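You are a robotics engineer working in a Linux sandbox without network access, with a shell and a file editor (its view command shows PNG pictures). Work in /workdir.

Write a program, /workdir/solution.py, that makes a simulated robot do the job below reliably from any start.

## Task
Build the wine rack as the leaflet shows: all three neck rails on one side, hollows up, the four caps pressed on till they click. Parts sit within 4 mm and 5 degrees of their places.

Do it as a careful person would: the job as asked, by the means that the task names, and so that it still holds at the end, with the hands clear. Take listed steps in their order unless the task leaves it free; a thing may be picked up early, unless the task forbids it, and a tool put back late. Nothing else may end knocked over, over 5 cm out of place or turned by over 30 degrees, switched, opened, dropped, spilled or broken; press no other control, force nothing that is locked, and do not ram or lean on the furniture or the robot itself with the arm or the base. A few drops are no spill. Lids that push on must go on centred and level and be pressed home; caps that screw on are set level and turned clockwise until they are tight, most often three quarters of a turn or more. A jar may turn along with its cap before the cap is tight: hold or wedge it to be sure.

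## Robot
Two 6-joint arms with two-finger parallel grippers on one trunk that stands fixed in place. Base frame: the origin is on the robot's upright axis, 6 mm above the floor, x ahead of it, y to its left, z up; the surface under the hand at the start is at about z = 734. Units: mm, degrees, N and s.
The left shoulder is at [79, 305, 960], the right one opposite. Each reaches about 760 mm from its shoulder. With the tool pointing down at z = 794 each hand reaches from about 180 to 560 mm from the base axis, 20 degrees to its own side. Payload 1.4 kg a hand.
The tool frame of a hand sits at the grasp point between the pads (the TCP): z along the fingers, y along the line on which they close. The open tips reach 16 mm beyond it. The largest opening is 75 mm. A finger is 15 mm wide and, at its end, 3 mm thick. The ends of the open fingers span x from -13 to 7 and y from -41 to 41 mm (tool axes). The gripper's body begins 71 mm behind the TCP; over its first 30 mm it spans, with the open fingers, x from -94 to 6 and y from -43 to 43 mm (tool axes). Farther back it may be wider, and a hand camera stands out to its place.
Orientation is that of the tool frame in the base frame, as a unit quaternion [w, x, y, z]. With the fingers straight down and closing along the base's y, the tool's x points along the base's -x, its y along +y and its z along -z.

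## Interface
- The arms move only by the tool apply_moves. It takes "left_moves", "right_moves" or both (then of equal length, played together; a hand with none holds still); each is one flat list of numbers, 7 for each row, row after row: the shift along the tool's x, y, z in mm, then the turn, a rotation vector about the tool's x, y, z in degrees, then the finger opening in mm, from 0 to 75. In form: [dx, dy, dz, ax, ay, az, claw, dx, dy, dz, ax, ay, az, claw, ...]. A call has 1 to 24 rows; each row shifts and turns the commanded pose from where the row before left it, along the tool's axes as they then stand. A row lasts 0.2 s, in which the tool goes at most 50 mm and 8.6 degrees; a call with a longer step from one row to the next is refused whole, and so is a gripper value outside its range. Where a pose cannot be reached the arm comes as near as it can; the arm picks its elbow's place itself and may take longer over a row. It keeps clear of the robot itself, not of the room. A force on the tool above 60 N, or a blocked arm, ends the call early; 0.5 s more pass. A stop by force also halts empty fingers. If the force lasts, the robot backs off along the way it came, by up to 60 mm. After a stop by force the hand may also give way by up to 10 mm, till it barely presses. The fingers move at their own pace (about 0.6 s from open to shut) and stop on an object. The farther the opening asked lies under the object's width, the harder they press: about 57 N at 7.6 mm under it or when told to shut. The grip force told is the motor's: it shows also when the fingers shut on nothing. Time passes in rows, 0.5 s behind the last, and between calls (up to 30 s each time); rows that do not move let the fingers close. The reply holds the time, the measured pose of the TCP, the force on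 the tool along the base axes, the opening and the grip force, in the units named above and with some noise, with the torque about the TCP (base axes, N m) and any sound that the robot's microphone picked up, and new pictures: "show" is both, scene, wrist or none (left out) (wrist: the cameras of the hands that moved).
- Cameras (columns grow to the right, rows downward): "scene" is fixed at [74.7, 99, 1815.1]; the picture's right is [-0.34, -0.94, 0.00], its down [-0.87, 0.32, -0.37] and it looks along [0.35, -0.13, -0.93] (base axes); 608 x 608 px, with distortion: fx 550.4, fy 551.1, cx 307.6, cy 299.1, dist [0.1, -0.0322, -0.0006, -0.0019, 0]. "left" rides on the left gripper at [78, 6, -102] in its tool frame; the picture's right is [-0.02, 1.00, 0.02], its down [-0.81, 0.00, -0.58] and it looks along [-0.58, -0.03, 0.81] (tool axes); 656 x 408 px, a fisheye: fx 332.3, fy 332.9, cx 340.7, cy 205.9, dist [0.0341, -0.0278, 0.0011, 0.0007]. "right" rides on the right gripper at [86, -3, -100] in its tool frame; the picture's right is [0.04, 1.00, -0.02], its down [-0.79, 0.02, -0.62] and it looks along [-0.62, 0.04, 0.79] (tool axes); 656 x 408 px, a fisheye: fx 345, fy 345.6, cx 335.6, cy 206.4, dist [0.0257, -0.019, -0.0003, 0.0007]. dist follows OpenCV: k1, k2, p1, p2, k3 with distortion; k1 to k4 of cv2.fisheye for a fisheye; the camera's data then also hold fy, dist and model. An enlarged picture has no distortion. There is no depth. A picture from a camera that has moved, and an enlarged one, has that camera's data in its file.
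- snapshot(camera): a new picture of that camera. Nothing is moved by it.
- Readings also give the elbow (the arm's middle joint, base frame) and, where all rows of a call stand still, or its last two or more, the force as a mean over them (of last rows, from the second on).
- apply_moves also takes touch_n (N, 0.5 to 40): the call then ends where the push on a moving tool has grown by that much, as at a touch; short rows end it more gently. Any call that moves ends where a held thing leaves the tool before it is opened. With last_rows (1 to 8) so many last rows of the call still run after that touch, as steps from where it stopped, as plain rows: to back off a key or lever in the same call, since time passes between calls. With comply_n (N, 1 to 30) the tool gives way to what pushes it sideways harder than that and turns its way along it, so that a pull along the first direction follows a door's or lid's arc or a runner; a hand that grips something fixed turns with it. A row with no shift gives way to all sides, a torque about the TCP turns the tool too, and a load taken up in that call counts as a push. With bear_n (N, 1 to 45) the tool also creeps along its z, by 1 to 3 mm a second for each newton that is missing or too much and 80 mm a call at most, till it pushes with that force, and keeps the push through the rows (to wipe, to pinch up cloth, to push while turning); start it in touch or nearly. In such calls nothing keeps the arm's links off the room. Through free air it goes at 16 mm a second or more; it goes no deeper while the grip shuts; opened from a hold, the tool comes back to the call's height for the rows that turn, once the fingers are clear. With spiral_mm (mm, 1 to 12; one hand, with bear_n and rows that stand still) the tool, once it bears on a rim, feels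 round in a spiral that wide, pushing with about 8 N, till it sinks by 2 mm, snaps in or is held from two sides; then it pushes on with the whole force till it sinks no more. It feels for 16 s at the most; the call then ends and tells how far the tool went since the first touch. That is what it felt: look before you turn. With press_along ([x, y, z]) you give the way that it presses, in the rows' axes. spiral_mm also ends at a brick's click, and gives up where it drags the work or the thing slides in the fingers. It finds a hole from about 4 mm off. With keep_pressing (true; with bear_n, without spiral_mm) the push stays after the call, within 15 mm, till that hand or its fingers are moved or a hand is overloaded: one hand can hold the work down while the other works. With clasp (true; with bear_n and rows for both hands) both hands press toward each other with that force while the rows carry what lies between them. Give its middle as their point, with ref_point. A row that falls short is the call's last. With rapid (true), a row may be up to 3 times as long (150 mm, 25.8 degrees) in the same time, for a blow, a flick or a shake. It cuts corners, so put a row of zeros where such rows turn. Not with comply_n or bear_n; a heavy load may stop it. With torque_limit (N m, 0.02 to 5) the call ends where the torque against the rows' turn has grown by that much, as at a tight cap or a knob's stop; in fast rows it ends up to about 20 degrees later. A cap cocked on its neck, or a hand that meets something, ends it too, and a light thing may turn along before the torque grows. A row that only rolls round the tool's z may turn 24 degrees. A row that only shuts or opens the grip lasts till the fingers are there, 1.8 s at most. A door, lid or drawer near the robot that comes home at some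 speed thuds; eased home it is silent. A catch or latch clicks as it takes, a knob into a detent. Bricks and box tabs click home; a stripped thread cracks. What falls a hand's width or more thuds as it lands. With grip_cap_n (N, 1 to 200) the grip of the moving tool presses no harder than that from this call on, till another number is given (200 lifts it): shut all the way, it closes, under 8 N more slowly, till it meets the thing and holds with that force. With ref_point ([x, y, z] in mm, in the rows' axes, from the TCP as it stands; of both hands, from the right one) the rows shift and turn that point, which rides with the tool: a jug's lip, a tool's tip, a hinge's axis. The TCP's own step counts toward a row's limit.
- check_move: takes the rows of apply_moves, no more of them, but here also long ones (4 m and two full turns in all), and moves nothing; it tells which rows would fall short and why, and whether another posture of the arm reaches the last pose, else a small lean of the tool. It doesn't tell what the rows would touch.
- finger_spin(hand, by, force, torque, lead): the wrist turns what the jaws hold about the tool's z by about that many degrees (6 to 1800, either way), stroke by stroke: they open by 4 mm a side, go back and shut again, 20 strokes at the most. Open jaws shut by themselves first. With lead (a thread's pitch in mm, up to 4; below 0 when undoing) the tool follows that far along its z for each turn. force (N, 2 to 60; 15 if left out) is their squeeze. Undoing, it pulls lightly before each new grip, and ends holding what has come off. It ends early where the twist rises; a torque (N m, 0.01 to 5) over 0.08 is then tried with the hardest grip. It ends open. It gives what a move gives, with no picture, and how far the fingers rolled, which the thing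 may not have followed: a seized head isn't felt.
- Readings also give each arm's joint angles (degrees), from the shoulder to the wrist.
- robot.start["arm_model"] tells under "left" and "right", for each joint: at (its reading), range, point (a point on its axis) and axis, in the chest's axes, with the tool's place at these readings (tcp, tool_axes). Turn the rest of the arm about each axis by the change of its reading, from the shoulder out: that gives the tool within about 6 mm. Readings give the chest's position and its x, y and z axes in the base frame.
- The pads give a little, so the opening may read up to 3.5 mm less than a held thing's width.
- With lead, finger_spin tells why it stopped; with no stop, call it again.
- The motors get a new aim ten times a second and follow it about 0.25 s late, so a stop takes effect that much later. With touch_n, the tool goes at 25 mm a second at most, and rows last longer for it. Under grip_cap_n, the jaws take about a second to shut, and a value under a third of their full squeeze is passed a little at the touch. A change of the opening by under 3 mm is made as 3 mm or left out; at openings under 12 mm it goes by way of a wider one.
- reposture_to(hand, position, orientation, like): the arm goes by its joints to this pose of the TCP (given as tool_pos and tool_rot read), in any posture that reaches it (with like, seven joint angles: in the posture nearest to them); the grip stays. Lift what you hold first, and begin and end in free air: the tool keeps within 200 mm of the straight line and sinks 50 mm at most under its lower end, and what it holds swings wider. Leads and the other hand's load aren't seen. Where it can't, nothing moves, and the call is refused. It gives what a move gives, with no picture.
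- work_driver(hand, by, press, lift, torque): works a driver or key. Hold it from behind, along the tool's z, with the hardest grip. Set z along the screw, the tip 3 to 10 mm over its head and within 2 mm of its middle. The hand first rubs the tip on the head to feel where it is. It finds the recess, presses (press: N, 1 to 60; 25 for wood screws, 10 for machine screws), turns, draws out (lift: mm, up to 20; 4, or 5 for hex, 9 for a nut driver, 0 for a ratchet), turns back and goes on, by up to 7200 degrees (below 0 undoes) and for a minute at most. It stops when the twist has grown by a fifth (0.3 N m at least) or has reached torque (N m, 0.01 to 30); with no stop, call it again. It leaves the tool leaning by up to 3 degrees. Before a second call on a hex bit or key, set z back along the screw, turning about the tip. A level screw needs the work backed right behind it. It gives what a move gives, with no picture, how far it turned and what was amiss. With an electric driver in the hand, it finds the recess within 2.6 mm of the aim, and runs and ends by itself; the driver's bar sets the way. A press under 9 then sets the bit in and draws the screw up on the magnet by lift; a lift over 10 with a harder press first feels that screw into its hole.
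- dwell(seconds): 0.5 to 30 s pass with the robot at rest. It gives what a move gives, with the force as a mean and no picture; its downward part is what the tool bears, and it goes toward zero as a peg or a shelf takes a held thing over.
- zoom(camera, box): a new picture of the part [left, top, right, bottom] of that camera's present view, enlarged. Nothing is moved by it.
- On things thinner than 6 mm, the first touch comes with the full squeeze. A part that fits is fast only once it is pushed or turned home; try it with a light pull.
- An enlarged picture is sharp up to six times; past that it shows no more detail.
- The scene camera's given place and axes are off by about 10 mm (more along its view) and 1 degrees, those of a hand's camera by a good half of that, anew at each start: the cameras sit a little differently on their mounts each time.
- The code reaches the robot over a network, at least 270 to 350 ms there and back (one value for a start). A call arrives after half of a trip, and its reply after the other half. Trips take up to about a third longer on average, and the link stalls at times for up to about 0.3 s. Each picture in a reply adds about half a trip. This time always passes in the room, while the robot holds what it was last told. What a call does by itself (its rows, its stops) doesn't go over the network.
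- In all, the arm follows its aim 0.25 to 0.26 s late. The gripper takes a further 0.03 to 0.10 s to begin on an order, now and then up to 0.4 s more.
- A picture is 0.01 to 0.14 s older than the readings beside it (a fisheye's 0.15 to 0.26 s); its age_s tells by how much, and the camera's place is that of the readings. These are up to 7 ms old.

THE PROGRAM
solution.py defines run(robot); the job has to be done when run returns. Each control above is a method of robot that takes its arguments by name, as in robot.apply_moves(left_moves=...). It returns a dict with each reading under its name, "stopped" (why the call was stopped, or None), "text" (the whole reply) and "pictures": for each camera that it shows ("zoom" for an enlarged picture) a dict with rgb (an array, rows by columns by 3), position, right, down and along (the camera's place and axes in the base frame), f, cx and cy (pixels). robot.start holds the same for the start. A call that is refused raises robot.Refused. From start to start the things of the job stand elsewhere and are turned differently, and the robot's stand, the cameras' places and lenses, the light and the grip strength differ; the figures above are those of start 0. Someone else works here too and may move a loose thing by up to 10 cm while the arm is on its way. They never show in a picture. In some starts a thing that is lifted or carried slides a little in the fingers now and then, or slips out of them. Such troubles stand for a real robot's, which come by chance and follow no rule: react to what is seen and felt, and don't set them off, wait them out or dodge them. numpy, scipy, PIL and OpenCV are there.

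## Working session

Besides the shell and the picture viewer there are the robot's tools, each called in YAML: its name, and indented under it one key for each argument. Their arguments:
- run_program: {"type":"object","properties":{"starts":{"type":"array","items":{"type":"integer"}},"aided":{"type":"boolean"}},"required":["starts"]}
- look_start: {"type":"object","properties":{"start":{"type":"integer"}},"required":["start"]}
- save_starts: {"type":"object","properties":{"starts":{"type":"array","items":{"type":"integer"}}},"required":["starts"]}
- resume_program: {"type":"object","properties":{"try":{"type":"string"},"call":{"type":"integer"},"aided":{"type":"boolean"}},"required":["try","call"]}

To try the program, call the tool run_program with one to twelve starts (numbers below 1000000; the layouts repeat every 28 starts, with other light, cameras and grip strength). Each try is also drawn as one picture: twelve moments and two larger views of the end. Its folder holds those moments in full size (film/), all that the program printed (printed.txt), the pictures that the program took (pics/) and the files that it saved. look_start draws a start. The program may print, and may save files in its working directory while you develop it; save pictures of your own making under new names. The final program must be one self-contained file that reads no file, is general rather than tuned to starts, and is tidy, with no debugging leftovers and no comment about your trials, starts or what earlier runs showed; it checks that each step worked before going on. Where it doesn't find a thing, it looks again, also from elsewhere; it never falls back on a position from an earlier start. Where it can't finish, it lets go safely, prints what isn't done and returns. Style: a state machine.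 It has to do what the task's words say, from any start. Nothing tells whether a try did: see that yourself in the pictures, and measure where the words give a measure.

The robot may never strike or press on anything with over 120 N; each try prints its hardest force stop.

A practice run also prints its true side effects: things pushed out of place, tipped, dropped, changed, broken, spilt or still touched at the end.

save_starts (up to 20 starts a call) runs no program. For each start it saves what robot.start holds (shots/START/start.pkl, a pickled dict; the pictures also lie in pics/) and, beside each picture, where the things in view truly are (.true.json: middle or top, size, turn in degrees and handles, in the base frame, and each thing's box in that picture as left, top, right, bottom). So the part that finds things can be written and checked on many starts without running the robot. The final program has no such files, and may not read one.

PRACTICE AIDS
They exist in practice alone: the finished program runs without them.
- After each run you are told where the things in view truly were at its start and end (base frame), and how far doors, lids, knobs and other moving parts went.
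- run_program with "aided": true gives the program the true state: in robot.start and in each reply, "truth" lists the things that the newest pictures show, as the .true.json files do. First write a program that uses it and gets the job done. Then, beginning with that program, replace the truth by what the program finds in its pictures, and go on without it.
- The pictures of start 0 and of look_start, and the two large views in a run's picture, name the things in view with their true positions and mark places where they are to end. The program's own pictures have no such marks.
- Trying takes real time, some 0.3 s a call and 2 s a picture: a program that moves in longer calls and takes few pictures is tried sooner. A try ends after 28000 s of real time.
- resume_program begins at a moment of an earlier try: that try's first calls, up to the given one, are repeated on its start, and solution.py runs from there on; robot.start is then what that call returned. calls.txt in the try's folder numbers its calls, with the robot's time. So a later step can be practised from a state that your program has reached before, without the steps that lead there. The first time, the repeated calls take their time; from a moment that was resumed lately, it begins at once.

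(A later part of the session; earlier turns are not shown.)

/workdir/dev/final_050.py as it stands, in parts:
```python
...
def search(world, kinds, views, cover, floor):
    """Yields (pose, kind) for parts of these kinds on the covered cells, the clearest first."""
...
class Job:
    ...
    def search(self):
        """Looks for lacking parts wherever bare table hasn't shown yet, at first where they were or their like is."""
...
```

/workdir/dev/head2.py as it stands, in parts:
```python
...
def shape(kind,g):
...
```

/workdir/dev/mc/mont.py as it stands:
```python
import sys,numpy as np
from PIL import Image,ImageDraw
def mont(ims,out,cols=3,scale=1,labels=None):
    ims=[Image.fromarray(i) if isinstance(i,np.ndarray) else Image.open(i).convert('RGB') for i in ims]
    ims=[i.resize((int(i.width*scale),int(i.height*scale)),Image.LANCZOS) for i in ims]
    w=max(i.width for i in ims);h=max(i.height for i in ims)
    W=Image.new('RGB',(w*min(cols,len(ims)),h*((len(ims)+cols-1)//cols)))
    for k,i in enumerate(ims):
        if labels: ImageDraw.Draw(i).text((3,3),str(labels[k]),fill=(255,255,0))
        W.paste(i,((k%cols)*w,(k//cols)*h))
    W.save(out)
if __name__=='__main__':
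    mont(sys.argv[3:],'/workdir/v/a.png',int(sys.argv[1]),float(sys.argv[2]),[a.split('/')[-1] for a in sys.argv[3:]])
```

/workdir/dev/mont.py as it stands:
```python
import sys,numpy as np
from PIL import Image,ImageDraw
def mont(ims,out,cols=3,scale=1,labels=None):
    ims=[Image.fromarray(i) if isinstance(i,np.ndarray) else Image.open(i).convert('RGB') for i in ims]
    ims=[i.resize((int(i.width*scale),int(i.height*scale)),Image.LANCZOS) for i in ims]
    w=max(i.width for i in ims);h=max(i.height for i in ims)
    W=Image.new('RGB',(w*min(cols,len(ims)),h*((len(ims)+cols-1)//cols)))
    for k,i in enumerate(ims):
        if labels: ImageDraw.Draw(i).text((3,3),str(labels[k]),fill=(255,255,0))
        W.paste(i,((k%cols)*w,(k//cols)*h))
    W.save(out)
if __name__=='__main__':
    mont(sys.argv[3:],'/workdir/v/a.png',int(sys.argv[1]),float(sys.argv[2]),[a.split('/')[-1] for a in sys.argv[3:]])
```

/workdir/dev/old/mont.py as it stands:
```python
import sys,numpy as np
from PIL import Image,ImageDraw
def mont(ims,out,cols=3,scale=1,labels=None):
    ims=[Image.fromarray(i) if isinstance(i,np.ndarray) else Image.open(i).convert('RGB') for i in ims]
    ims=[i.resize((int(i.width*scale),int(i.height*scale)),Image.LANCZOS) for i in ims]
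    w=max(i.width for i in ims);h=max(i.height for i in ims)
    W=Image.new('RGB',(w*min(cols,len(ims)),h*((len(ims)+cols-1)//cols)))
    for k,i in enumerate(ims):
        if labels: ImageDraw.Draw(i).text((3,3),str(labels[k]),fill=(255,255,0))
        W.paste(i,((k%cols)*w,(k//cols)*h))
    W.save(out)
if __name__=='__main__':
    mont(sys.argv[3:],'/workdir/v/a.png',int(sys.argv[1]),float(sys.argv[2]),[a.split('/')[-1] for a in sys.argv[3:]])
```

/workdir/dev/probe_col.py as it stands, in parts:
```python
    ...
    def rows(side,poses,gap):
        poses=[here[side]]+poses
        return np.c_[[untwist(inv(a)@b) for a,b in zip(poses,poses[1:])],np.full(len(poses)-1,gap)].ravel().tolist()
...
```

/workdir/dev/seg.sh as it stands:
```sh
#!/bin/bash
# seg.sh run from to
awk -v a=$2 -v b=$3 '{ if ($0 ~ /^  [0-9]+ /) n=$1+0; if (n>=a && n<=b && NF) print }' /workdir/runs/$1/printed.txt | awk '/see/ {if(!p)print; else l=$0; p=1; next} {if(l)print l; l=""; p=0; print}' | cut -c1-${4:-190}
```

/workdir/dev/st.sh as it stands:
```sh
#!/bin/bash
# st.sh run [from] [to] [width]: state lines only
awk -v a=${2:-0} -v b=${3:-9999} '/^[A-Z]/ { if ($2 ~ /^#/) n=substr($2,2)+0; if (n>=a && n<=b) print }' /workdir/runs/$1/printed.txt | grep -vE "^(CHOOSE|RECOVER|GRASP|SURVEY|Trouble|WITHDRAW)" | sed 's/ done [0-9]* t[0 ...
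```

run_program:
  starts: [337]

```text
start 337: the program ran to its end; ended at 541 s after 193 calls; force stops 0; side effects: the hand isn't clear of rack base; picture: runs/051_start337/film.png
truly, at the start (base frame, mm): wine rack base middle [611.0, 2.0, 783.0], turned -168.0 degrees; neck rail middle [216.0, 456.0, 763.0], turned -80.0 degrees; bottle rail middle [544.0, 390.0, 763.0], turned -85.0 degrees; rack upright middle [353.0, -178.0, 816.0], turned 172.0 degrees; rack upright middle [363.0, -260.0, 816.0], turned -17.0 degrees; rack upright middle [391.0, -280.0, 816.0], turned -90.0 degrees; rack upright middle [401.0, -338.0, 816.0], turned 118.0 degrees; neck rail middle [421.0, 199.0, 763.0], turned -18.0 degrees; bottle rail middle [369.0, 379.0, 763.0], turned -91.0 degrees; rack upright middle [410.0, -192.0, 816.0], turned -103.0 degrees; rack upright middle [438.0, -214.0, 816.0], turned 86.0 degrees; rack upright middle [437.0, -280.0, 816.0], turned 152.0 degrees; rack upright middle [457.0, -314.0, 816.0], turned -26.0 degrees; neck rail middle [458.0, 357.0, 763.0], turned 96.0 degrees; bottle rail middle [499.0, 387.0, 763.0], turned -82.0 degrees; side tie middle [220.0, -184.0, 752.0], turned 88.0 degrees
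truly, at the end (base frame, mm): wine rack base middle [356.0, 74.0, 783.0], turned 170.0 degrees; neck rail middle [342.0, -2.0, 780.0], turned 170.0 degrees; bottle rail middle [544.0, 390.0, 763.0], turned -85.0 degrees; rack upright middle [353.0, -178.0, 816.0], turned 172.0 degrees; rack upright middle [363.0, -260.0, 816.0], turned -17.0 degrees; rack upright middle [391.0, -280.0, 816.0], turned -90.0 degrees; rack upright middle [401.0, -338.0, 816.0], turned 118.0 degrees; neck rail middle [421.0, 199.0, 763.0], turned -18.0 degrees; bottle rail middle [369.0, 379.0, 763.0], turned -91.0 degrees; rack upright middle [410.0, -192.0, 816.0], turned -103.0 degrees; rack upright middle [438.0, -214.0, 816.0], turned 86.0 degrees; rack upright middle [437.0, -280.0, 816.0], turned 152.0 degrees; rack upright middle [457.0, -314.0, 816.0], turned -26.0 degrees; neck rail middle [458.0, 357.0, 763.0], turned 96.0 degrees; bottle rail middle [499.0, 387.0, 763.0], turned -82.0 degrees; side tie middle [220.0, -184.0, 752.0], turned 88.0 degrees
```

```bash
cd /workdir; cp dev/final_050.py solution.py; cd dev; bash st.sh 051_start337 120 300 150 | head -14; bash seg.sh 051_start337 146 163 135 | sed 's/ s[01]\.[0-9]*$//; s/see base([0-9,.]*)\[[^]]*\]/see/'
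```

```text
REACH #133 right cap cost 7 tilt 20 lean 0 at [-4.7 1.7 19.6] from [609.9 -232.0 746.6] to spot [355.5 -75.7 746.6]
CARRY #150 
SET_DOWN #154 
RELEASE #157 
REACH #161 left neck rail cost 4 tilt 0 lean 0 at [-4.2 0.0 22.5] from [217.3 455.6 746.5] to seat [342.9 -2.3 764.0]
CARRY #175 
INSERT #180 
RELEASE #190 
STOPPED
END t576 cpu98
  146 r3 gap41.2 F[-1.9 -0.1 0.5] grip[-0.8 -0.3 -3.7 0.0 -0.2 0.2] 
  147 r3 gap41.2 F[-1.5 -0.2 1.7] grip[-0.2 -0.1 -0.6 0.0 -0.1 0.2] 
  148 r4 gap23.8 F[3.4 0.5 2.2] grip[-0.5 -0.5 -0.1 0.1 0.2 0.1] 
  149 r4 gap23.8 F[1.9 0.2 -2.2] goal[52.4 -294.0 8.4 0.0 0.1 -26.9] 
  150 r2 gap23.8 F[0.9 0.1 -1.8] goal[52.4 -294.0 8.4 0.0 0.1 -26.9] 
    see cap(93,0.95)[-0.0 -0.0 0.1 -0.1 -0.2 -0.0] low:
CARRY #150 done 0 t454 
  151 r15 gap23.8 F[9.3 1.7 -0.6] goal[59.1 -193.2 82.8 -0.3 0.2 -18.7] 
  152 r14 gap23.8 F[6.0 3.7 -1.0] goal[58.7 -34.2 63.4 -0.0 0.2 -2.4] 
  153 r14 gap23.8 F[2.8 1.5 -1.0] goal[-1.3 -0.1 9.3 0.2 0.5 -0.5] 
  154 r2 gap23.8 F[2.5 1.1 -1.0] goal[-1.3 -0.1 9.3 0.2 0.5 -0.5] 
    see cap(94,0.84)[-0.1 0.1 0.2 -0.0 -0.1 0.0] low:
SET_DOWN #154 done 0 t474 
  155 r4 gap23.8 F[-1.1 -1.6 2.0] goal[1.2 -0.3 6.7 -0.1 -0.3 0.2] 
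  156 r4 gap23.8 F[0.1 -0.1 1.8] goal[0.2 -0.1 3.5 -0.1 -0.3 0.2] 
  157 r4 gap23.8 F[-1.4 -1.4 4.8] goal[0.9 -0.1 -0.8 -0.2 0.1 0.0] 
RELEASE #157 done 0 t481 
  158 r3 gap23.8 F[-2.7 -2.2 2.6] goal[1.9 -0.8 -0.4 -0.2 0.1 -0.1] 
  159 r4 gap41.7 F[-1.0 -0.6 1.3] goal[1.0 -1.2 -1.5 -0.2 0.1 -0.2] 
WITHDRAW #159 done 0 t484 
  160 r5 gap41.7 F[3.2 2.2 -2.1] grip[-0.0 0.5 -19.0 0.2 0.4 0.1] 
  161 r2 gap41.7 F[2.0 1.7 -1.4] grip[-0.0 0.6 -19.0 0.2 0.4 0.1] 
    see cap(105,0.98)[1.3 0.8 -0.0 -0.0 0.0 -0.1] low:
CHOOSE #161 done 0 t487 
REACH #161 done 0 t490 left neck rail cost 4 tilt 0 lean 0 at [-4.2 0.0 22.5] from [217.3 455.6 746.5] to seat [342.9 -2.3 764.0]
  162 r13 gap41.7 F[2.0 1.9 -0.2] 
  163 r13 gap41.7 F[-0.2 0.3 -1.3] 
```

```bash
cd /workdir; cat > solution.py <<'E'
def run(robot):
    s = robot.start
    print([s['left_' + k] for k in ('tool_pos', 'tool_rot', 'force', 'finger_gap', 'grip_force')])
    robot.snapshot(camera='left')
    robot.snapshot(camera='scene')
E
ls runs/050_start337; ls runs/050_start337/pics | grep "^185"
```

```text
calls.txt
film
film.png
pics
printed.txt
solution.py
185_left.json
185_left.png
```

resume_program:
  try: "050_start337"
  call: 150

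```text
start 337: the program ran to its end; ended at 431 s after 2 calls; force stops 0; side effects: rack body is still touched; picture: runs/052_start337/film.png
truly, at the start (base frame, mm): wine rack base middle [611.0, 2.0, 783.0], turned -168.0 degrees; neck rail middle [216.0, 456.0, 763.0], turned -80.0 degrees; bottle rail middle [544.0, 390.0, 763.0], turned -85.0 degrees; rack upright middle [353.0, -178.0, 816.0], turned 172.0 degrees; rack upright middle [363.0, -260.0, 816.0], turned -17.0 degrees; rack upright middle [391.0, -280.0, 816.0], turned -90.0 degrees; rack upright middle [401.0, -338.0, 816.0], turned 118.0 degrees; neck rail middle [421.0, 199.0, 763.0], turned -18.0 degrees; bottle rail middle [369.0, 379.0, 763.0], turned -91.0 degrees; rack upright middle [410.0, -192.0, 816.0], turned -103.0 degrees; rack upright middle [438.0, -214.0, 816.0], turned 86.0 degrees; rack upright middle [437.0, -280.0, 816.0], turned 152.0 degrees; rack upright middle [457.0, -314.0, 816.0], turned -26.0 degrees; neck rail middle [458.0, 357.0, 763.0], turned 96.0 degrees; bottle rail middle [499.0, 387.0, 763.0], turned -82.0 degrees; side tie middle [220.0, -184.0, 752.0], turned 88.0 degrees
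truly, at the end (base frame, mm): wine rack base middle [363.0, 57.0, 783.0], turned 168.0 degrees; neck rail middle [216.0, 456.0, 763.0], turned -80.0 degrees; bottle rail middle [440.0, 349.0, 799.0], turned -118.0 degrees; rack upright middle [353.0, -178.0, 816.0], turned 172.0 degrees; rack upright middle [363.0, -260.0, 816.0], turned -17.0 degrees; rack upright middle [391.0, -280.0, 816.0], turned -90.0 degrees; rack upright middle [401.0, -338.0, 816.0], turned 118.0 degrees; neck rail middle [421.0, 199.0, 763.0], turned -18.0 degrees; bottle rail middle [350.0, 385.0, 763.0], turned -103.0 degrees; rack upright middle [410.0, -192.0, 816.0], turned -103.0 degrees; rack upright middle [438.0, -214.0, 816.0], turned 86.0 degrees; rack upright middle [437.0, -280.0, 816.0], turned 152.0 degrees; rack upright middle [457.0, -314.0, 816.0], turned -26.0 degrees; neck rail middle [402.0, 366.0, 763.0], turned 61.0 degrees; bottle rail middle [434.0, 379.0, 763.0], turned -119.0 degrees; side tie middle [220.0, -184.0, 752.0], turned 88.0 degrees
[[477.3, 419.5, 853.9], [0.083, -0.5, 0.861, -0.047], [6.3, 2.5, 0.1], 20.4, 58.9]
```

```bash
cd /workdir; cp solution.py /tmp/probe.py; cp dev/final_050.py solution.py; cd dev; python - <<'E'
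import glob,numpy as np,cv2
from PIL import Image
from mont import mont
fs=['/workdir/runs/050_start337/pics/185_left.png']+sorted(glob.glob('/workdir/runs/052*/pics/*.png'))[-2:];print(fs)
ims=[(255*(np.array(Image.open(f).convert('RGB'))/200).clip(0,1)**.8).astype(np.uint8) for f in fs]
ims=[cv2.resize(i if i.shape[0]<500 else i[170:390,60:414],(492,306)) for i in ims]
mont(ims,'/workdir/v/a.png',3,1,[f.split('/')[-1] for f in fs])
E
```

```text
['/workdir/runs/050_start337/pics/185_left.png', '/workdir/runs/052_start337/pics/188_left.png', '/workdir/runs/052_start337/pics/189_scene.png']
```

View /workdir/v/a.png

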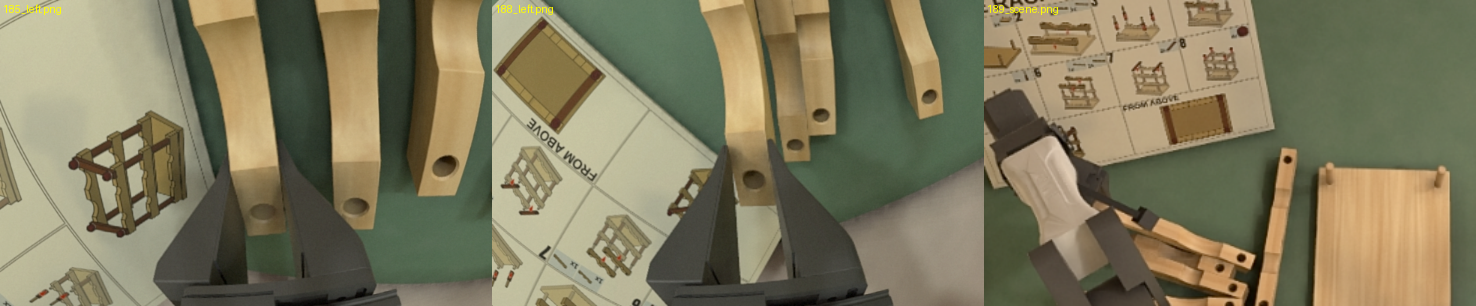

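```bash
cd /workdir; cmp solution.py dev/final_050.py && echo "solution is final_050"; diff -r src dev/src_050 && echo "src unchanged"
cd dev; cat > t104.py <<'E'
# bars held off-centre: summed pitch corrections at the grasp look and at the end of the carry
import glob,re,sys,numpy as np
n=0;rows=[]
for f in sorted(glob.glob('/workdir/runs/0[34]*/printed.txt')):
    txt=open(f).read()
    if 'REACH #' not in txt or int(f.split('/')[-2][:3])<37: continue
    n+=1
    for seg in re.split(r'^(?=REACH #)',txt,flags=re.M)[1:]:
        m=re.match(r'REACH #(\d+) done \d+ t\d+ (\w+) ([a-z ]+?) cost (\S+) tilt (\S+) lean (\S+) at \[(\S+)',seg)
        if not m or abs(float(m[7]))<70 or 'rail' not in m[3] or 'RAKE' in seg: continue
        o=[]
        for st in ('GRASP','CARRY'):
            s=re.search(rf'^{st} #.*?(?=^[A-Z_]+ #|\Z)',seg,re.M|re.S)
            v=[x for x in re.findall(re.escape(m[3])+r'\((\d+),([\d.]+)\)\[([^\]]+)\]',s[0])] if s else []
            if st=='GRASP': v=v[-1:]
            o.append(f"{sum(float(x[2].split()[4]) for x in v):.1f}/{v[-1][1]}" if v else '-')
        rows.append(f"{f.split('/')[-2][9:]}#{m[1]}{m[3][0]} t{m[5]} l{m[6]} {o[0]} {o[1]}{' LEFT' if 'left the tool' in seg else ''}")
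print(n,len(rows));print('; '.join(rows))
E
python t104.py; grep -n -A32 "    def track" ../src/40_world.py
```

```text
solution is final_050
src unchanged
99 41
214#99b t0 l-16 -0.4/0.82 0.0/0.99; 215#116n t33 l-16 0.1/0.84 0.1/0.87; 222#66n t8 l40 -1.5/0.96 - LEFT; 224#157b t40 l0 0.5/0.87 2.7/0.95; 225#163b t0 l-16 0.0/0.98 0.1/0.98; 227#60n t-5 l16 -0.3/0.93 0.4/0.99; 231#192b t17 l-32 -0.1/0.89 -0.4/0.99; 222#64n t8 l40 -1.1/0.88 0.5/0.99; 226#155b t25 l-8 0.0/0.96 0.0/0.99; 232#96n t23 l-24 -0.8/0.89 -0.1/0.99; 234#38n t40 l0 6.2/0.98 0.0/0.97; 234#103f t20 l0 0.1/0.97 0.0/0.81; 242#121b t0 l-16 -0.8/0.98 3.7/0.98; 250#65n t19 l40 0.0/0.93 0.0/0.95; 252#146b t40 l0 0.3/0.92 -0.1/0.92; 253#125b t0 l-16 -0.1/0.98 0.0/0.85; 254#149b t25 l-8 0.0/0.94 -0.4/0.85; 255#138n t10 l16 0.0/0.97 -0.1/0.95; 250#66n t8 l40 -2.4/0.93 0.8/0.93; 259#167b t17 l-32 -1.0/0.90 -0.8/0.96; 260#94n t23 l-24 -0.2/0.90 3.5/0.77; 262#38n t40 l0 - -; 262#44n t40 l0 - -; 278#75n t8 l40 -0.9/0.97 0.3/0.99; 280#163b t45 l0 1.0/0.97 -0.5/0.88; 281#132b t5 l16 -0.2/0.89 -0.5/0.98; 282#173b t25 l-8 -0.1/0.97 0.0/0.99; 283#62n t24 l-16 -0.2/0.96 -0.1/0.99; 290#44n t40 l0 0.0/0.93 0.0/0.86; 287#154n t33 l-40 -0.2/0.93 0.0/0.94; 287#188b t25 l-32 -0.2/0.95 0.0/0.98; 288#106n t23 l-24 0.0/0.91 -0.1/0.95; 309#128b t0 l-16 0.0/0.99 0.0/0.99; 306#77n t4 l40 -1.2/0.85 0.5/0.85; 310#213b t25 l-8 0.2/0.95 0.4/0.85; 313#103n t-10 l0 -0.4/0.88 0.4/0.97; 315#152n t33 l-40 3.3/0.98 0.2/0.98; 315#187b t21 l-32 -0.6/0.88 - LEFT; 315#292f t43 l-16 -0.3/0.99 0.0/0.99; 316#101n t33 l-40 -0.9/0.99 0.0/0.93; 316#135n t32 l-24 -0.2/0.93 0.0/0.96
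318:    def track(self, view, parts):
319-        """Observes a view, letting each of these parts have shifted ever farther till it fits. Gives the agreement."""
320-        self.moved(view.side, view.reading)
321-        prior = self.x, self.cov
322-
323-        def fit(guesses):
324-            self.x, self.cov = (values.copy() for values in prior)
325-            for part, guess in guesses.items():
326-                if not isinstance(part.holder, Part):
327-                    self.x[part.states][:3] -= guess.sunk * self.pose(part)[2, :3]
328-                    self.loosen(part, guess.spread, flat(self.hand(part.holder)) if part.holder in SIDES else None)
329-            agreement = self.observe(view, max((guess.drift for guess in guesses.values()), default=0))
330-            agreement.update({part: agreement[part] - np.array([0, guess.handicap]) for part, guess in guesses.items()})
331-            score = sum(agreement[part][1] for part in parts)
332-            return SimpleNamespace(score=score, guesses=guesses, agreement=agreement, states=(self.x, self.cov))
333-
334-        options = {part: SLIPS if part.holder in SIDES else PUSHES for part in parts}
335-        best = fit({part: options[part][0] for part in parts})
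336-        for part in parts:
337-            enough = .55 if part.kind == 'cap' else .85 if part.kind in RAILS and part.holder in SIDES else .75
338-            for guess in options[part][1:]:
339-                if best.agreement[part][1] < enough - guess.handicap * (best.guesses[part].handicap > 0):
340-                    best = max(best, fit({**best.guesses, part: guess}), key=lambda trial: trial.score)
341-        self.x, self.cov = best.states
342-        for part, (length, share) in best.agreement.items():
343-            if part.holder != 'table' or part.kind in BY_PEG or share > .6 and length > 60:
344-                part.doubt = 0
345-            elif share < .35:
346-                part.doubt += length / 200
347-        return best.agreement
348-
349-    def settle(self, view, outline, prior, first_blur, last_blur):
350-        """Draws the outline onto the edges near it, ever more choosily. Gives the information gained."""
```

```bash
cd /workdir; cmp solution.py dev/final_050.py && echo same; wc solution.py src/*.py; ls runs | tail -20
```

```text
same
  2322  14850 120640 solution.py
    20    121    798 src/00_head.py
   145    887   5870 src/10_geometry.py
   220   1508  10823 src/20_shapes.py
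   122    834   6742 src/30_view.py
   384   2369  19874 src/40_world.py
   279   1914  15131 src/50_find.py
   544   4216  32758 src/60_plan.py
   116    622   5598 src/70_arms.py
   476   2379  23030 src/80_job.py
  4628  29700 241264 total
049_start313
049_start315
049_start316
049_start317
049_start320
049_start321
050_start295
050_start297
050_start311
050_start312
050_start314
050_start318
050_start319
050_start322
050_start336
050_start337
050_start343
050_start344
051_start337
052_start337
```

```bash
cd /workdir; cat src/80_job.py | head -520
```

```text
# ---------------------------------------------------------------- the job

# Poses from which the left hand overlooks the table: x, y, z, yaw, tilt.
SURVEY = [(260, 330, 985, 0, 0), (250, 360, 985, 60, 0), (350, 350, 980, 70, 0), (400, 340, 970, 0, 3),
          (420, 150, 980, -25, 12), (280, 130, 985, -20, 0), (340, 150, 980, -90, 0), (300, 340, 980, -80, 0)]
LOOKOUTS = {side: [tool_pose(*np.multiply(pose, (1, sign, 1, sign, 1))) for pose in SURVEY]
            for side, sign in SIDES.items()}
MAX_SURVEYS = 3
MAX_TROUBLES = 12       # since the last part went in
HARDEST_PRESS, LONGEST_LAG = 48, 95
NUDGES = (.3, -2.2, 2.8)    # of the aim at a peg after so many misses: toward the camera, which tells depth least well


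class Job:
    """The state machine. Each state is a method that does its step, checks it and gives the next state."""

    def __init__(self, robot):
        self.world = World(read_poses(robot.start))
        self.arms = Arms(robot, self.world)
        self.steps = leaflet()
        self.seats = sum(self.steps, [])
        self.planner = self.base = self.errand = None
        self.last_seen, self.troubles = [], 0
        self.sorted = self.planned = self.rack_astray = False

    def run(self, state):
        while state:
            try:
                state = state()
            except Exception as trouble:    # whatever goes wrong, the hands must end empty and clear
                print(f'Trouble: {trouble}.')
                self.troubles += 1
                if not self.planner:
                    state = self.survey if self.troubles < MAX_SURVEYS else self.report
                elif self.troubles < MAX_TROUBLES + 4:
                    state = self.recover
                else:
                    state = self.give_up if self.troubles < MAX_TROUBLES + 8 else self.report

    # ------------------------------------------------------------ helpers

    def view(self, side):
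        view = self.arms.view(side)
        self.world.prepare(view)
        return view

    def track(self, view, *parts):
        """Fits the world to a view, and notes whether the rack has gone astray. Tells how well each part agrees."""
        rack_in_view = self.world.agreement(view)[self.base][0] > 150
        agreement = self.world.track(view, [self.base, *parts] if rack_in_view else [*parts])
        if rack_in_view:
            self.rack_astray = agreement[self.base][1] < .5 or self.planned and self.planner.ill_placed()
        return agreement

    def look(self, side, part, wary=False):
        """Takes a picture. Tells whether the part shows where it should.

        A rail that sits askew in the fingers would jam on its pegs, so a wary look asks more of one.
        """
        share = self.track(self.view(side), part)[part][1]
        return share > (.7 if wary and part.kind in RAILS else .45 if part.holder == side else .55)

    def overlook(self, target):
        """Takes an empty hand to where it sees this point. Tells which hand."""
        side, pose = self.planner.lookout(target)
        self.park(OTHER[side])
        self.travel(side, pose)
        self.arms.set_fingers(75, side)
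        return side

    def confirm(self, side, part):
        """Tells whether a part shows where it should, from here or else from another place."""
        return self.look(side, part) or self.look(self.overlook(self.world.top(part)), part)

    def travel(self, side, goal, held=None):
        self.arms.follow(side, self.planner.way(side, goal, self.arms.gap(side), held))

    def park(self, side):
        if miss(self.world.readings[side], PARKED[side]) > 20:
            self.travel(side, self.world.hand_frame(side, PARKED[side])[0])

    def reach_for(self, side, part, grip, shut=False):
        """Brings the hand before a part. Tells whether that is still there."""
        if shut:
            self.park(side)     # it may still straddle a peg
        self.arms.set_fingers(0 if shut else opening_for(part.kind, self.world.scale), side)
        self.travel(side, backed_off(self.world.pose(part) @ grip, 50, part.kind in BY_PEG))
        return self.look(side, part)

    def straddle(self, side, part, grip):
        """Brings the fingers to either side of a part. Leaning ones close in early, to stay off the table."""
        def before(distance):
            return backed_off(self.world.pose(part) @ grip, distance, part.kind in BY_PEG or distance < 10)

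        arms, lean = self.arms, lean_of(grip)
        arms.steer(side, before(50), 4)
        arms.steer(side, before(36), 2)
        if (lean > 1 or part.kind == 'cap') and not self.look(side, part):
            raise Trouble(f'the {part.kind} does not show between the fingers')
        if lean > 1:
            arms.steer(side, before(30), 1.5)
            arms.steer(side, before(17), 2)
        arms.steer(side, before(5), 2)
        if lean > 1:
            _, width, _, top = np.multiply(HOLDS[part.kind], self.world.scale)
            arms.set_fingers(min(arms.opening[side], width + 4 + top * lean / 100), side)
        arms.steer(side, before(0))
        if norm((self.world.hand(side) - before(0))[:3, 3]) > 6:
            raise Trouble(f'the fingers do not get to the {part.kind}')

    def goal(self):
        """The pose in which the errand leaves its part."""
        errand = self.errand
        return (self.planner.seat_pose(errand.seat) if errand.spot is None else errand.spot) @ errand.turn

    def over_goal(self, height):
        """The pose of the hand that holds the part so high over its goal."""
        return shift(z=height) @ self.goal() @ self.world.grip(self.errand.part)

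    def height(self):
        return self.world.pose(self.errand.part)[2, 3] - self.goal()[2, 3]

    def holding(self):
        return self.arms.gap(self.errand.side) > .7 * HOLDS[self.errand.part.kind][1]

    def forget(self, part):
        """Has a part that is not where it should be searched for."""
        self.last_seen.append(self.world.pose(part)[:2, 3])
        self.world.parts.remove(part)
        self.planned = False
        self.troubles += 1
        return self.choose

    def lose(self, part):
        self.arms.set_fingers(opening_for(part.kind, self.world.scale), self.errand.side)
        return self.forget(part)

    # ------------------------------------------------------------ states

    def survey(self):
        """Pictures the table from above with each hand in turn; after a failure, from somewhat other places."""
        arms, views = self.arms, []
        world = self.world = arms.world = World(read_poses(arms.reply))
        arms.swing('right', PARKED['right'])
        for side, sign in SIDES.items():
            for pose in LOOKOUTS[side]:
                arms.swing(side, shift(*self.troubles * np.array([8, -12 * sign, -12])) @ pose)
                views.append(arms.view(side))
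            for pose in (LOOKOUTS[side][0], PARKED[side]):
                arms.swing(side, pose)
        calibrate_cameras(world, views)
        self.base = find_base(world, views)
        if not self.base:
            raise Trouble('the base does not show')
        find_parts(world, views)
        for view in views:
            world.observe(view)     # which places the views well enough for the less clear parts
        self.planner = Planner(world, find_parts(world, views), self.steps)
        for side, reading in read_poses(arms.reply).items():
            world.moved(side, reading)
        return self.choose

    def plan(self):
        if not self.sorted:
            sort_uprights(self.world)
        if not any(seat.part for seat in self.seats):
            self.planner.plan_slide()
        self.sorted = self.planned = True
        return self.choose

    def choose(self):
        planner, self.errand = self.planner, None
        if not planner.open_seats() or self.troubles >= MAX_TROUBLES:
            return self.finish
        if self.rack_astray:
            return self.find_rack
        if any(part.doubt >= 1 for part in self.world.parts):
            return self.check
        if lacking(self.world, KIT):
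            return self.search
        self.last_seen = []
        upset = [part for part in self.world.loose() if part.kind in FALLEN or lies_aslant(part.anchor)]
        self.errand = next(filter(None, map(planner.clear_away, upset)), None)
        if self.errand:
            return self.reach
        if not self.planned:
            return self.plan
        if planner.slide and not planner.slide.blockers:
            return self.slide_base
        self.errand = planner.clear_away(planner.slide.blockers[0]) if planner.slide else planner.next_errand()
        return self.reach if self.errand else self.make_room

    def make_room(self):
        """No part that is due can be fetched: one of them gets a closer look, and a neighbour is moved away."""
        world, planner, kinds = self.world, self.planner, [seat.kind for seat in self.planner.open_seats()]
        due = [part for part in world.loose() if proper(part.kind) in kinds]
        part = world.random.choice(planner.slide.blockers if planner.slide else due)
        part.doubt = 1
        self.errand = planner.clear_around(part, world.pose(part), world.loose(), 150)
        if not self.errand:
            raise Trouble(f'the {part.kind} cannot be fetched')
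        self.troubles += 1
        return self.reach

    def check(self):
        """Takes a close look at the loose part that is most in doubt."""
        part = max(self.world.parts, key=lambda part: part.doubt)
        self.troubles += .5
        part.doubt = 0
        shows = self.confirm(self.overlook(self.world.top(part)), part)
        part.doubt = 0
        return self.choose if shows else self.forget(part)

    def slide_base(self):
        arms, world, base, slide = self.arms, self.world, self.base, self.planner.slide
        self.park('right')
        for side in SIDES:
            if not self.reach_for(side, base, slide.grips[side]) or miss(world.pose(base), slide.sweep[0]) > 25:
                raise Trouble('the base is not where it was')
            self.straddle(side, base, slide.grips[side])
        arms.set_fingers(0, *SIDES)
        if min(map(arms.gap, SIDES)) < PEG_RADIUS:
            raise Trouble('the fingers missed a peg of the base')
        poses = np.array(between(world.pose(base), flat(slide.sweep[-1], world.table), 8))
        arms.send({side: arms.reading_at(side, poses @ slide.grips[side]) for side in SIDES})
        for side in SIDES:
            if arms.lag(side) > BLOCKED_LAG:    # the friction under the base has held the hand back
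                arms.move(side, poses[-1] @ slide.grips[side], 8)
        arms.relax(*SIDES)
        arms.set_fingers(opening_for('base', world.scale), *SIDES)
        world.lay(base, poses[-1], 6 * ON_TABLE)
        self.planner.slide = None
        for side in SIDES:
            arms.move(side, shift(z=50) @ world.hand(side))
            self.look(side, base)
        self.park('right')
        return self.choose

    def reach(self):
        side, part = self.errand.side, self.errand.part
        planned, raking = self.world.pose(part), self.errand.stroke is not None
        self.park(OTHER[side])
        shows = self.reach_for(side, part, self.errand.grip, raking)
        if not shows or norm((self.world.pose(part) - planned)[:3, 3]) > 12:
            return self.lose(part)
        return self.choose if self.rack_astray else self.rake if raking else self.grasp

    def rake(self):
        side, part, hook = self.errand.side, self.errand.part, self.errand.grip
        self.straddle(side, part, hook)
        self.arms.move(side, shift(*self.errand.stroke) @ self.world.pose(part) @ hook, 4)
        self.world.lay(part, self.goal(), 6 * ON_TABLE)
        return self.withdraw

    def grasp(self):
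        arms, world, side, part, grip = self.arms, self.world, self.errand.side, self.errand.part, self.errand.grip
        self.straddle(side, part, grip)
        arms.set_fingers(0, side)
        if not self.holding():
            raise Trouble(f'the fingers missed the {part.kind}')
        down = world.hand(side)
        world.attach(part, side, inv(squared(part.kind, inv(world.pose(part)) @ down)))
        world.loosen(part, np.array([1, .3, 1, .5, 1, .5]) + lean_of(grip) / 10, down)
        arms.move(side, shift(z=HOVER) @ down, 6)
        if not self.look(side, part):
            arms.move(side, down, 3)
            return self.lose(part)
        if part.kind in BY_PEG:
            arms.move(side, shift(z=40) @ down, 6)
        return self.carry

    def carry(self):
        errand = self.errand
        goal = self.over_goal(self.planner.seat_lift(errand.seat) if errand.spot is None else HOVER)
        if errand.part.kind in RAILS:
            goal = self.planner.raised(errand.side, goal, errand.part)
        self.travel(errand.side, goal, errand.part)
        shows = self.look(errand.side, errand.part, wary=errand.part.troubles < 2)
        if errand.spot is not None:
            return self.set_down
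        if not shows or self.rack_astray:
            raise Trouble(f'the {errand.part.kind} or the rack does not show where it should')
        return self.insert

    def set_down(self):
        """Lowers the part till it rests. If it meets something too soon, other spots get a chance."""
        for height in (2 * HOVER, HOVER + 2, 6, 3, -1.5):
            if self.height() > height + 1 and self.arms.lag(self.errand.side) < BLOCKED_LAG:
                self.arms.move(self.errand.side, self.over_goal(height), 3)
        if self.height() > 8 and self.errand.part.troubles < 5:
            raise Trouble(f'something lies where the {self.errand.part.kind} was to be put down')
        return self.stand_up if self.errand.turn[2, 2] < .99 else self.release

    def stand_up(self):
        """Lets go of a part that had fallen over. A bar settles as the finger is drawn from under it."""
        arms, world, side, part = self.arms, self.world, self.errand.side, self.errand.part
        shape = SHAPES[part.kind]
        arms.move(side, self.over_goal(-4), 3)
        world.lay(part, flat(world.pose(part) @ scaled(shape.pose, world.scale), world.table), 4 * ON_TABLE)
        part.kind = shape.before
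        arms.set_fingers(arms.gap(side) + 12, side)
        arms.move(side, shift(*-24 * unit(world.hand(side)[:2, 2])) @ world.hand(side), 3)
        return self.withdraw

    def insert(self):
        arms, world, side, part, seat = self.arms, self.world, self.errand.side, self.errand.part, self.errand.seat
        top = seat.depth * world.scale
        arms.steer(side, self.over_goal(top + 7), 3)
        arms.steer(side, self.over_goal(top + 3), 1.5)
        if not self.look(side, part) or self.rack_astray:
            raise Trouble(f'the {seat.kind} does not show over its place')
        nudge = shift(*NUDGES[self.errand.misses % len(NUDGES)] * unit(world.hand(side)[:2, 0]))
        arms.steer(side, nudge @ self.over_goal(top + 2))
        start, above, arms.clicked = world.pose(part), arms.command[side], False
        lag = inv(world.readings[side]) @ above
        for height in np.linspace(top - 7, -2, round(top / 12) + (seat.kind != 'cap')):
            goal = arms.reading_at(side, nudge @ self.over_goal(height)) @ lag
            arms.send({side: between(arms.command[side], goal, 3)})
            if arms.clicked:
                break
            limit, strayed = min(height + 8, top - 3), norm((world.pose(part) - start)[:2, 3]) > 5.5
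            stuck = self.height() > limit and (arms.force(side)[2] > 7 or seat.kind == 'cap')
            if stuck and not strayed:
                arms.relax(side)    # which lets a part slide off the peg's chamfer
            if strayed or stuck and self.height() > limit:
                self.errand.misses += 1
                arms.send({side: between(arms.command[side], above, 3)})
                raise Trouble(f'the {seat.kind} does not go on')
        return self.press if seat.kind == 'cap' else self.release

    def press(self):
        arms, side = self.arms, self.errand.side
        eased = shift(z=-np.clip(self.height(), 0, 3)) @ arms.command[side]
        for _ in range(16):
            strained = arms.force(side)[2] > HARDEST_PRESS or arms.lag(side) > LONGEST_LAG
            if arms.clicked or strained or self.height() < -25:
                break
            arms.bear_down(side, 4)
        arms.send({side: between(arms.command[side], eased, 5)})
        if not arms.clicked:
            self.troubles += 1
            raise Trouble('the cap did not click')
        return self.release

    def release(self):
        arms, world, side, part, seat = self.arms, self.world, self.errand.side, self.errand.part, self.errand.seat
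        seated = self.errand.spot is None
        if seated and not arms.clicked:
            if not self.look(side, part) or miss(world.pose(part), self.goal()) > 11:
                raise Trouble(f'the {part.kind} is not in its place')
        arms.relax(side)
        arms.set_fingers(max(arms.gap(side) + 8, opening_for(part.kind, world.scale)), side)
        arms.clicked = False
        if seated:
            world.attach(part, self.base, seat.anchor @ self.errand.turn)
            world.loosen(part, (.3, .3, 1, .2, .2, .1))
            seat.part = part
        else:
            world.lay(part, flat(world.pose(part), world.table), 2 * ON_TABLE)
            if self.planner.slide and part in self.planner.slide.blockers:
                self.planner.slide.blockers.remove(part)
        return self.withdraw

    def withdraw(self):
        side, part, seated = self.errand.side, self.errand.part, self.errand.spot is None
        distance = 36 if part.kind in RAILS else 22
        self.arms.move(side, backed_off(self.world.hand(side), distance, seated or part.kind in BY_PEG))
        if not self.confirm(side, part):
            self.errand.seat.part = None
            return self.lose(part)
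        part.detours += not seated
        self.troubles = 0 if seated else self.troubles + (part.detours > 3)
        return self.choose

    def recover(self):
        """Stops all pushing. A part that is still held is tried again, and now and then put down to be taken anew."""
        arms, world, errand = self.arms, self.world, self.errand
        self.rack_astray |= max(map(arms.lag, SIDES)) > CAUGHT_LAG
        arms.relax(*SIDES)
        if not errand:
            for side in SIDES:
                if arms.opening[side] == 0:
                    arms.set_fingers(opening_for('base', world.scale), side)
                    self.rack_astray = True
            self.planned = False
            return self.choose
        side, part = errand.side, errand.part
        part.troubles += 1
        if arms.opening[side] > 0 and part.holder != side:
            return self.choose
        if part.holder != side or not self.holding():
            return self.lose(part)
        if arms.clicked:
            return self.release
        if norm((world.pose(part) - self.goal())[:2, 3]) < 25:
            for _ in range(3):
                rise = self.planner.seat_lift(errand.seat) - self.height()
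                if rise > 4:
                    arms.move(side, shift(z=rise) @ world.hand(side), 4)
        shows = self.look(side, part, wary=True) and not self.rack_astray
        if not shows or errand.spot is not None or part.troubles % 3 == 0 or self.troubles >= MAX_TROUBLES:
            self.errand = self.planner.detour(part, errand.seat) or errand
        return self.carry

    def find_rack(self):
        """Looks at the rack from new places till it has shown twice where it is thought to be."""
        world, base, sightings = self.world, self.base, 0
        self.troubles += .5
        for _ in range(6):
            before = world.pose(base)
            view = self.view(self.overlook(carry(before, (0, 0, BOARD + RAIL))))
            sightings = (sightings + 1) * (world.track(view, [base])[base][1] > .6)
            if sightings == 2:
                self.rack_astray = self.planned = False
                return self.choose
            if not sightings:
                empty = copy.copy(world)
                empty.parts = world.loose()
                pose = guess_base(empty, view)[1]
                world.lay(base, pose @ turn('z', 180 * (pose[:3, 0] @ before[:3, 0] < 0)), 8 * ON_TABLE)
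                if world.observe(view)[base][1] < .5:
                    world.lay(base, flat(before, world.table), 8 * ON_TABLE)
        raise Trouble('the rack is not to be seen')

    def search(self):
        """Looks for lacking parts wherever bare table hasn't shown yet, at first where they were or their like is."""
        world, room, views = self.world, self.planner.room, []
        points = np.dstack([MAP, np.full(MAP.shape[:2], world.table + 10)])
        likely = (room.rim > 0) & (room.tall > 0) & (MAP[..., 0] > 150) & (world.distance(points, world.resting()) > 10)
        hints = self.last_seen or places_of(world, [kind for kind in KIT if lacking(world, (kind,))])
        for radius in np.geomspace(20, 300, 10):
            cover = cover_map(world, views, 4) if views else np.nan
            weight = likely * np.where(room.holder > 0, np.nan_to_num(cover, nan=.1), .02)
            weight *= 1e-9 + sum(np.exp(-norm(MAP - place) / radius) for place in hints)
            target = world.random.choice(points.reshape(-1, 3), p=weight.ravel() / weight.sum())
            try:
                views.append(self.view(self.overlook(target)))
            except Trouble:
                self.arms.relax(*SIDES)
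                continue
            self.track(views[-1])
            if self.rack_astray or any(part.doubt >= 1 for part in world.parts):
                return self.choose
            if len(views) > 1:
                find_parts(world, views, room)
            if not lacking(world, KIT):
                return self.choose
        self.troubles += MAX_TROUBLES // 2
        raise Trouble('a part is not to be seen')

    def finish(self):
        for side in SIDES:
            self.park(side)
        return self.report

    def give_up(self):
        """Lowers whatever is still held till it rests on something, and lets go of it."""
        arms, world = self.arms, self.world
        arms.relax(*SIDES)
        for side in SIDES:
            if arms.opening[side] == 0:
                while arms.lag(side) < FREE_LAG and world.hand(side)[2, 3] > world.table + 18:
                    arms.move(side, shift(z=-6) @ world.hand(side))
                arms.set_fingers(arms.gap(side) + 16, side)
                arms.move(side, shift(z=60) @ world.hand(side))
        return self.finish

    def report(self):
        empty = Counter(seat.kind for seat in self.seats if not seat.part)
        listing = ', '.join(f'{n} x {kind}' for kind, n in empty.items())
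        print(f'Not fitted: {listing}.' if empty else 'The rack is built.')


def run(robot):
    job = Job(robot)
    job.run(job.survey)
```

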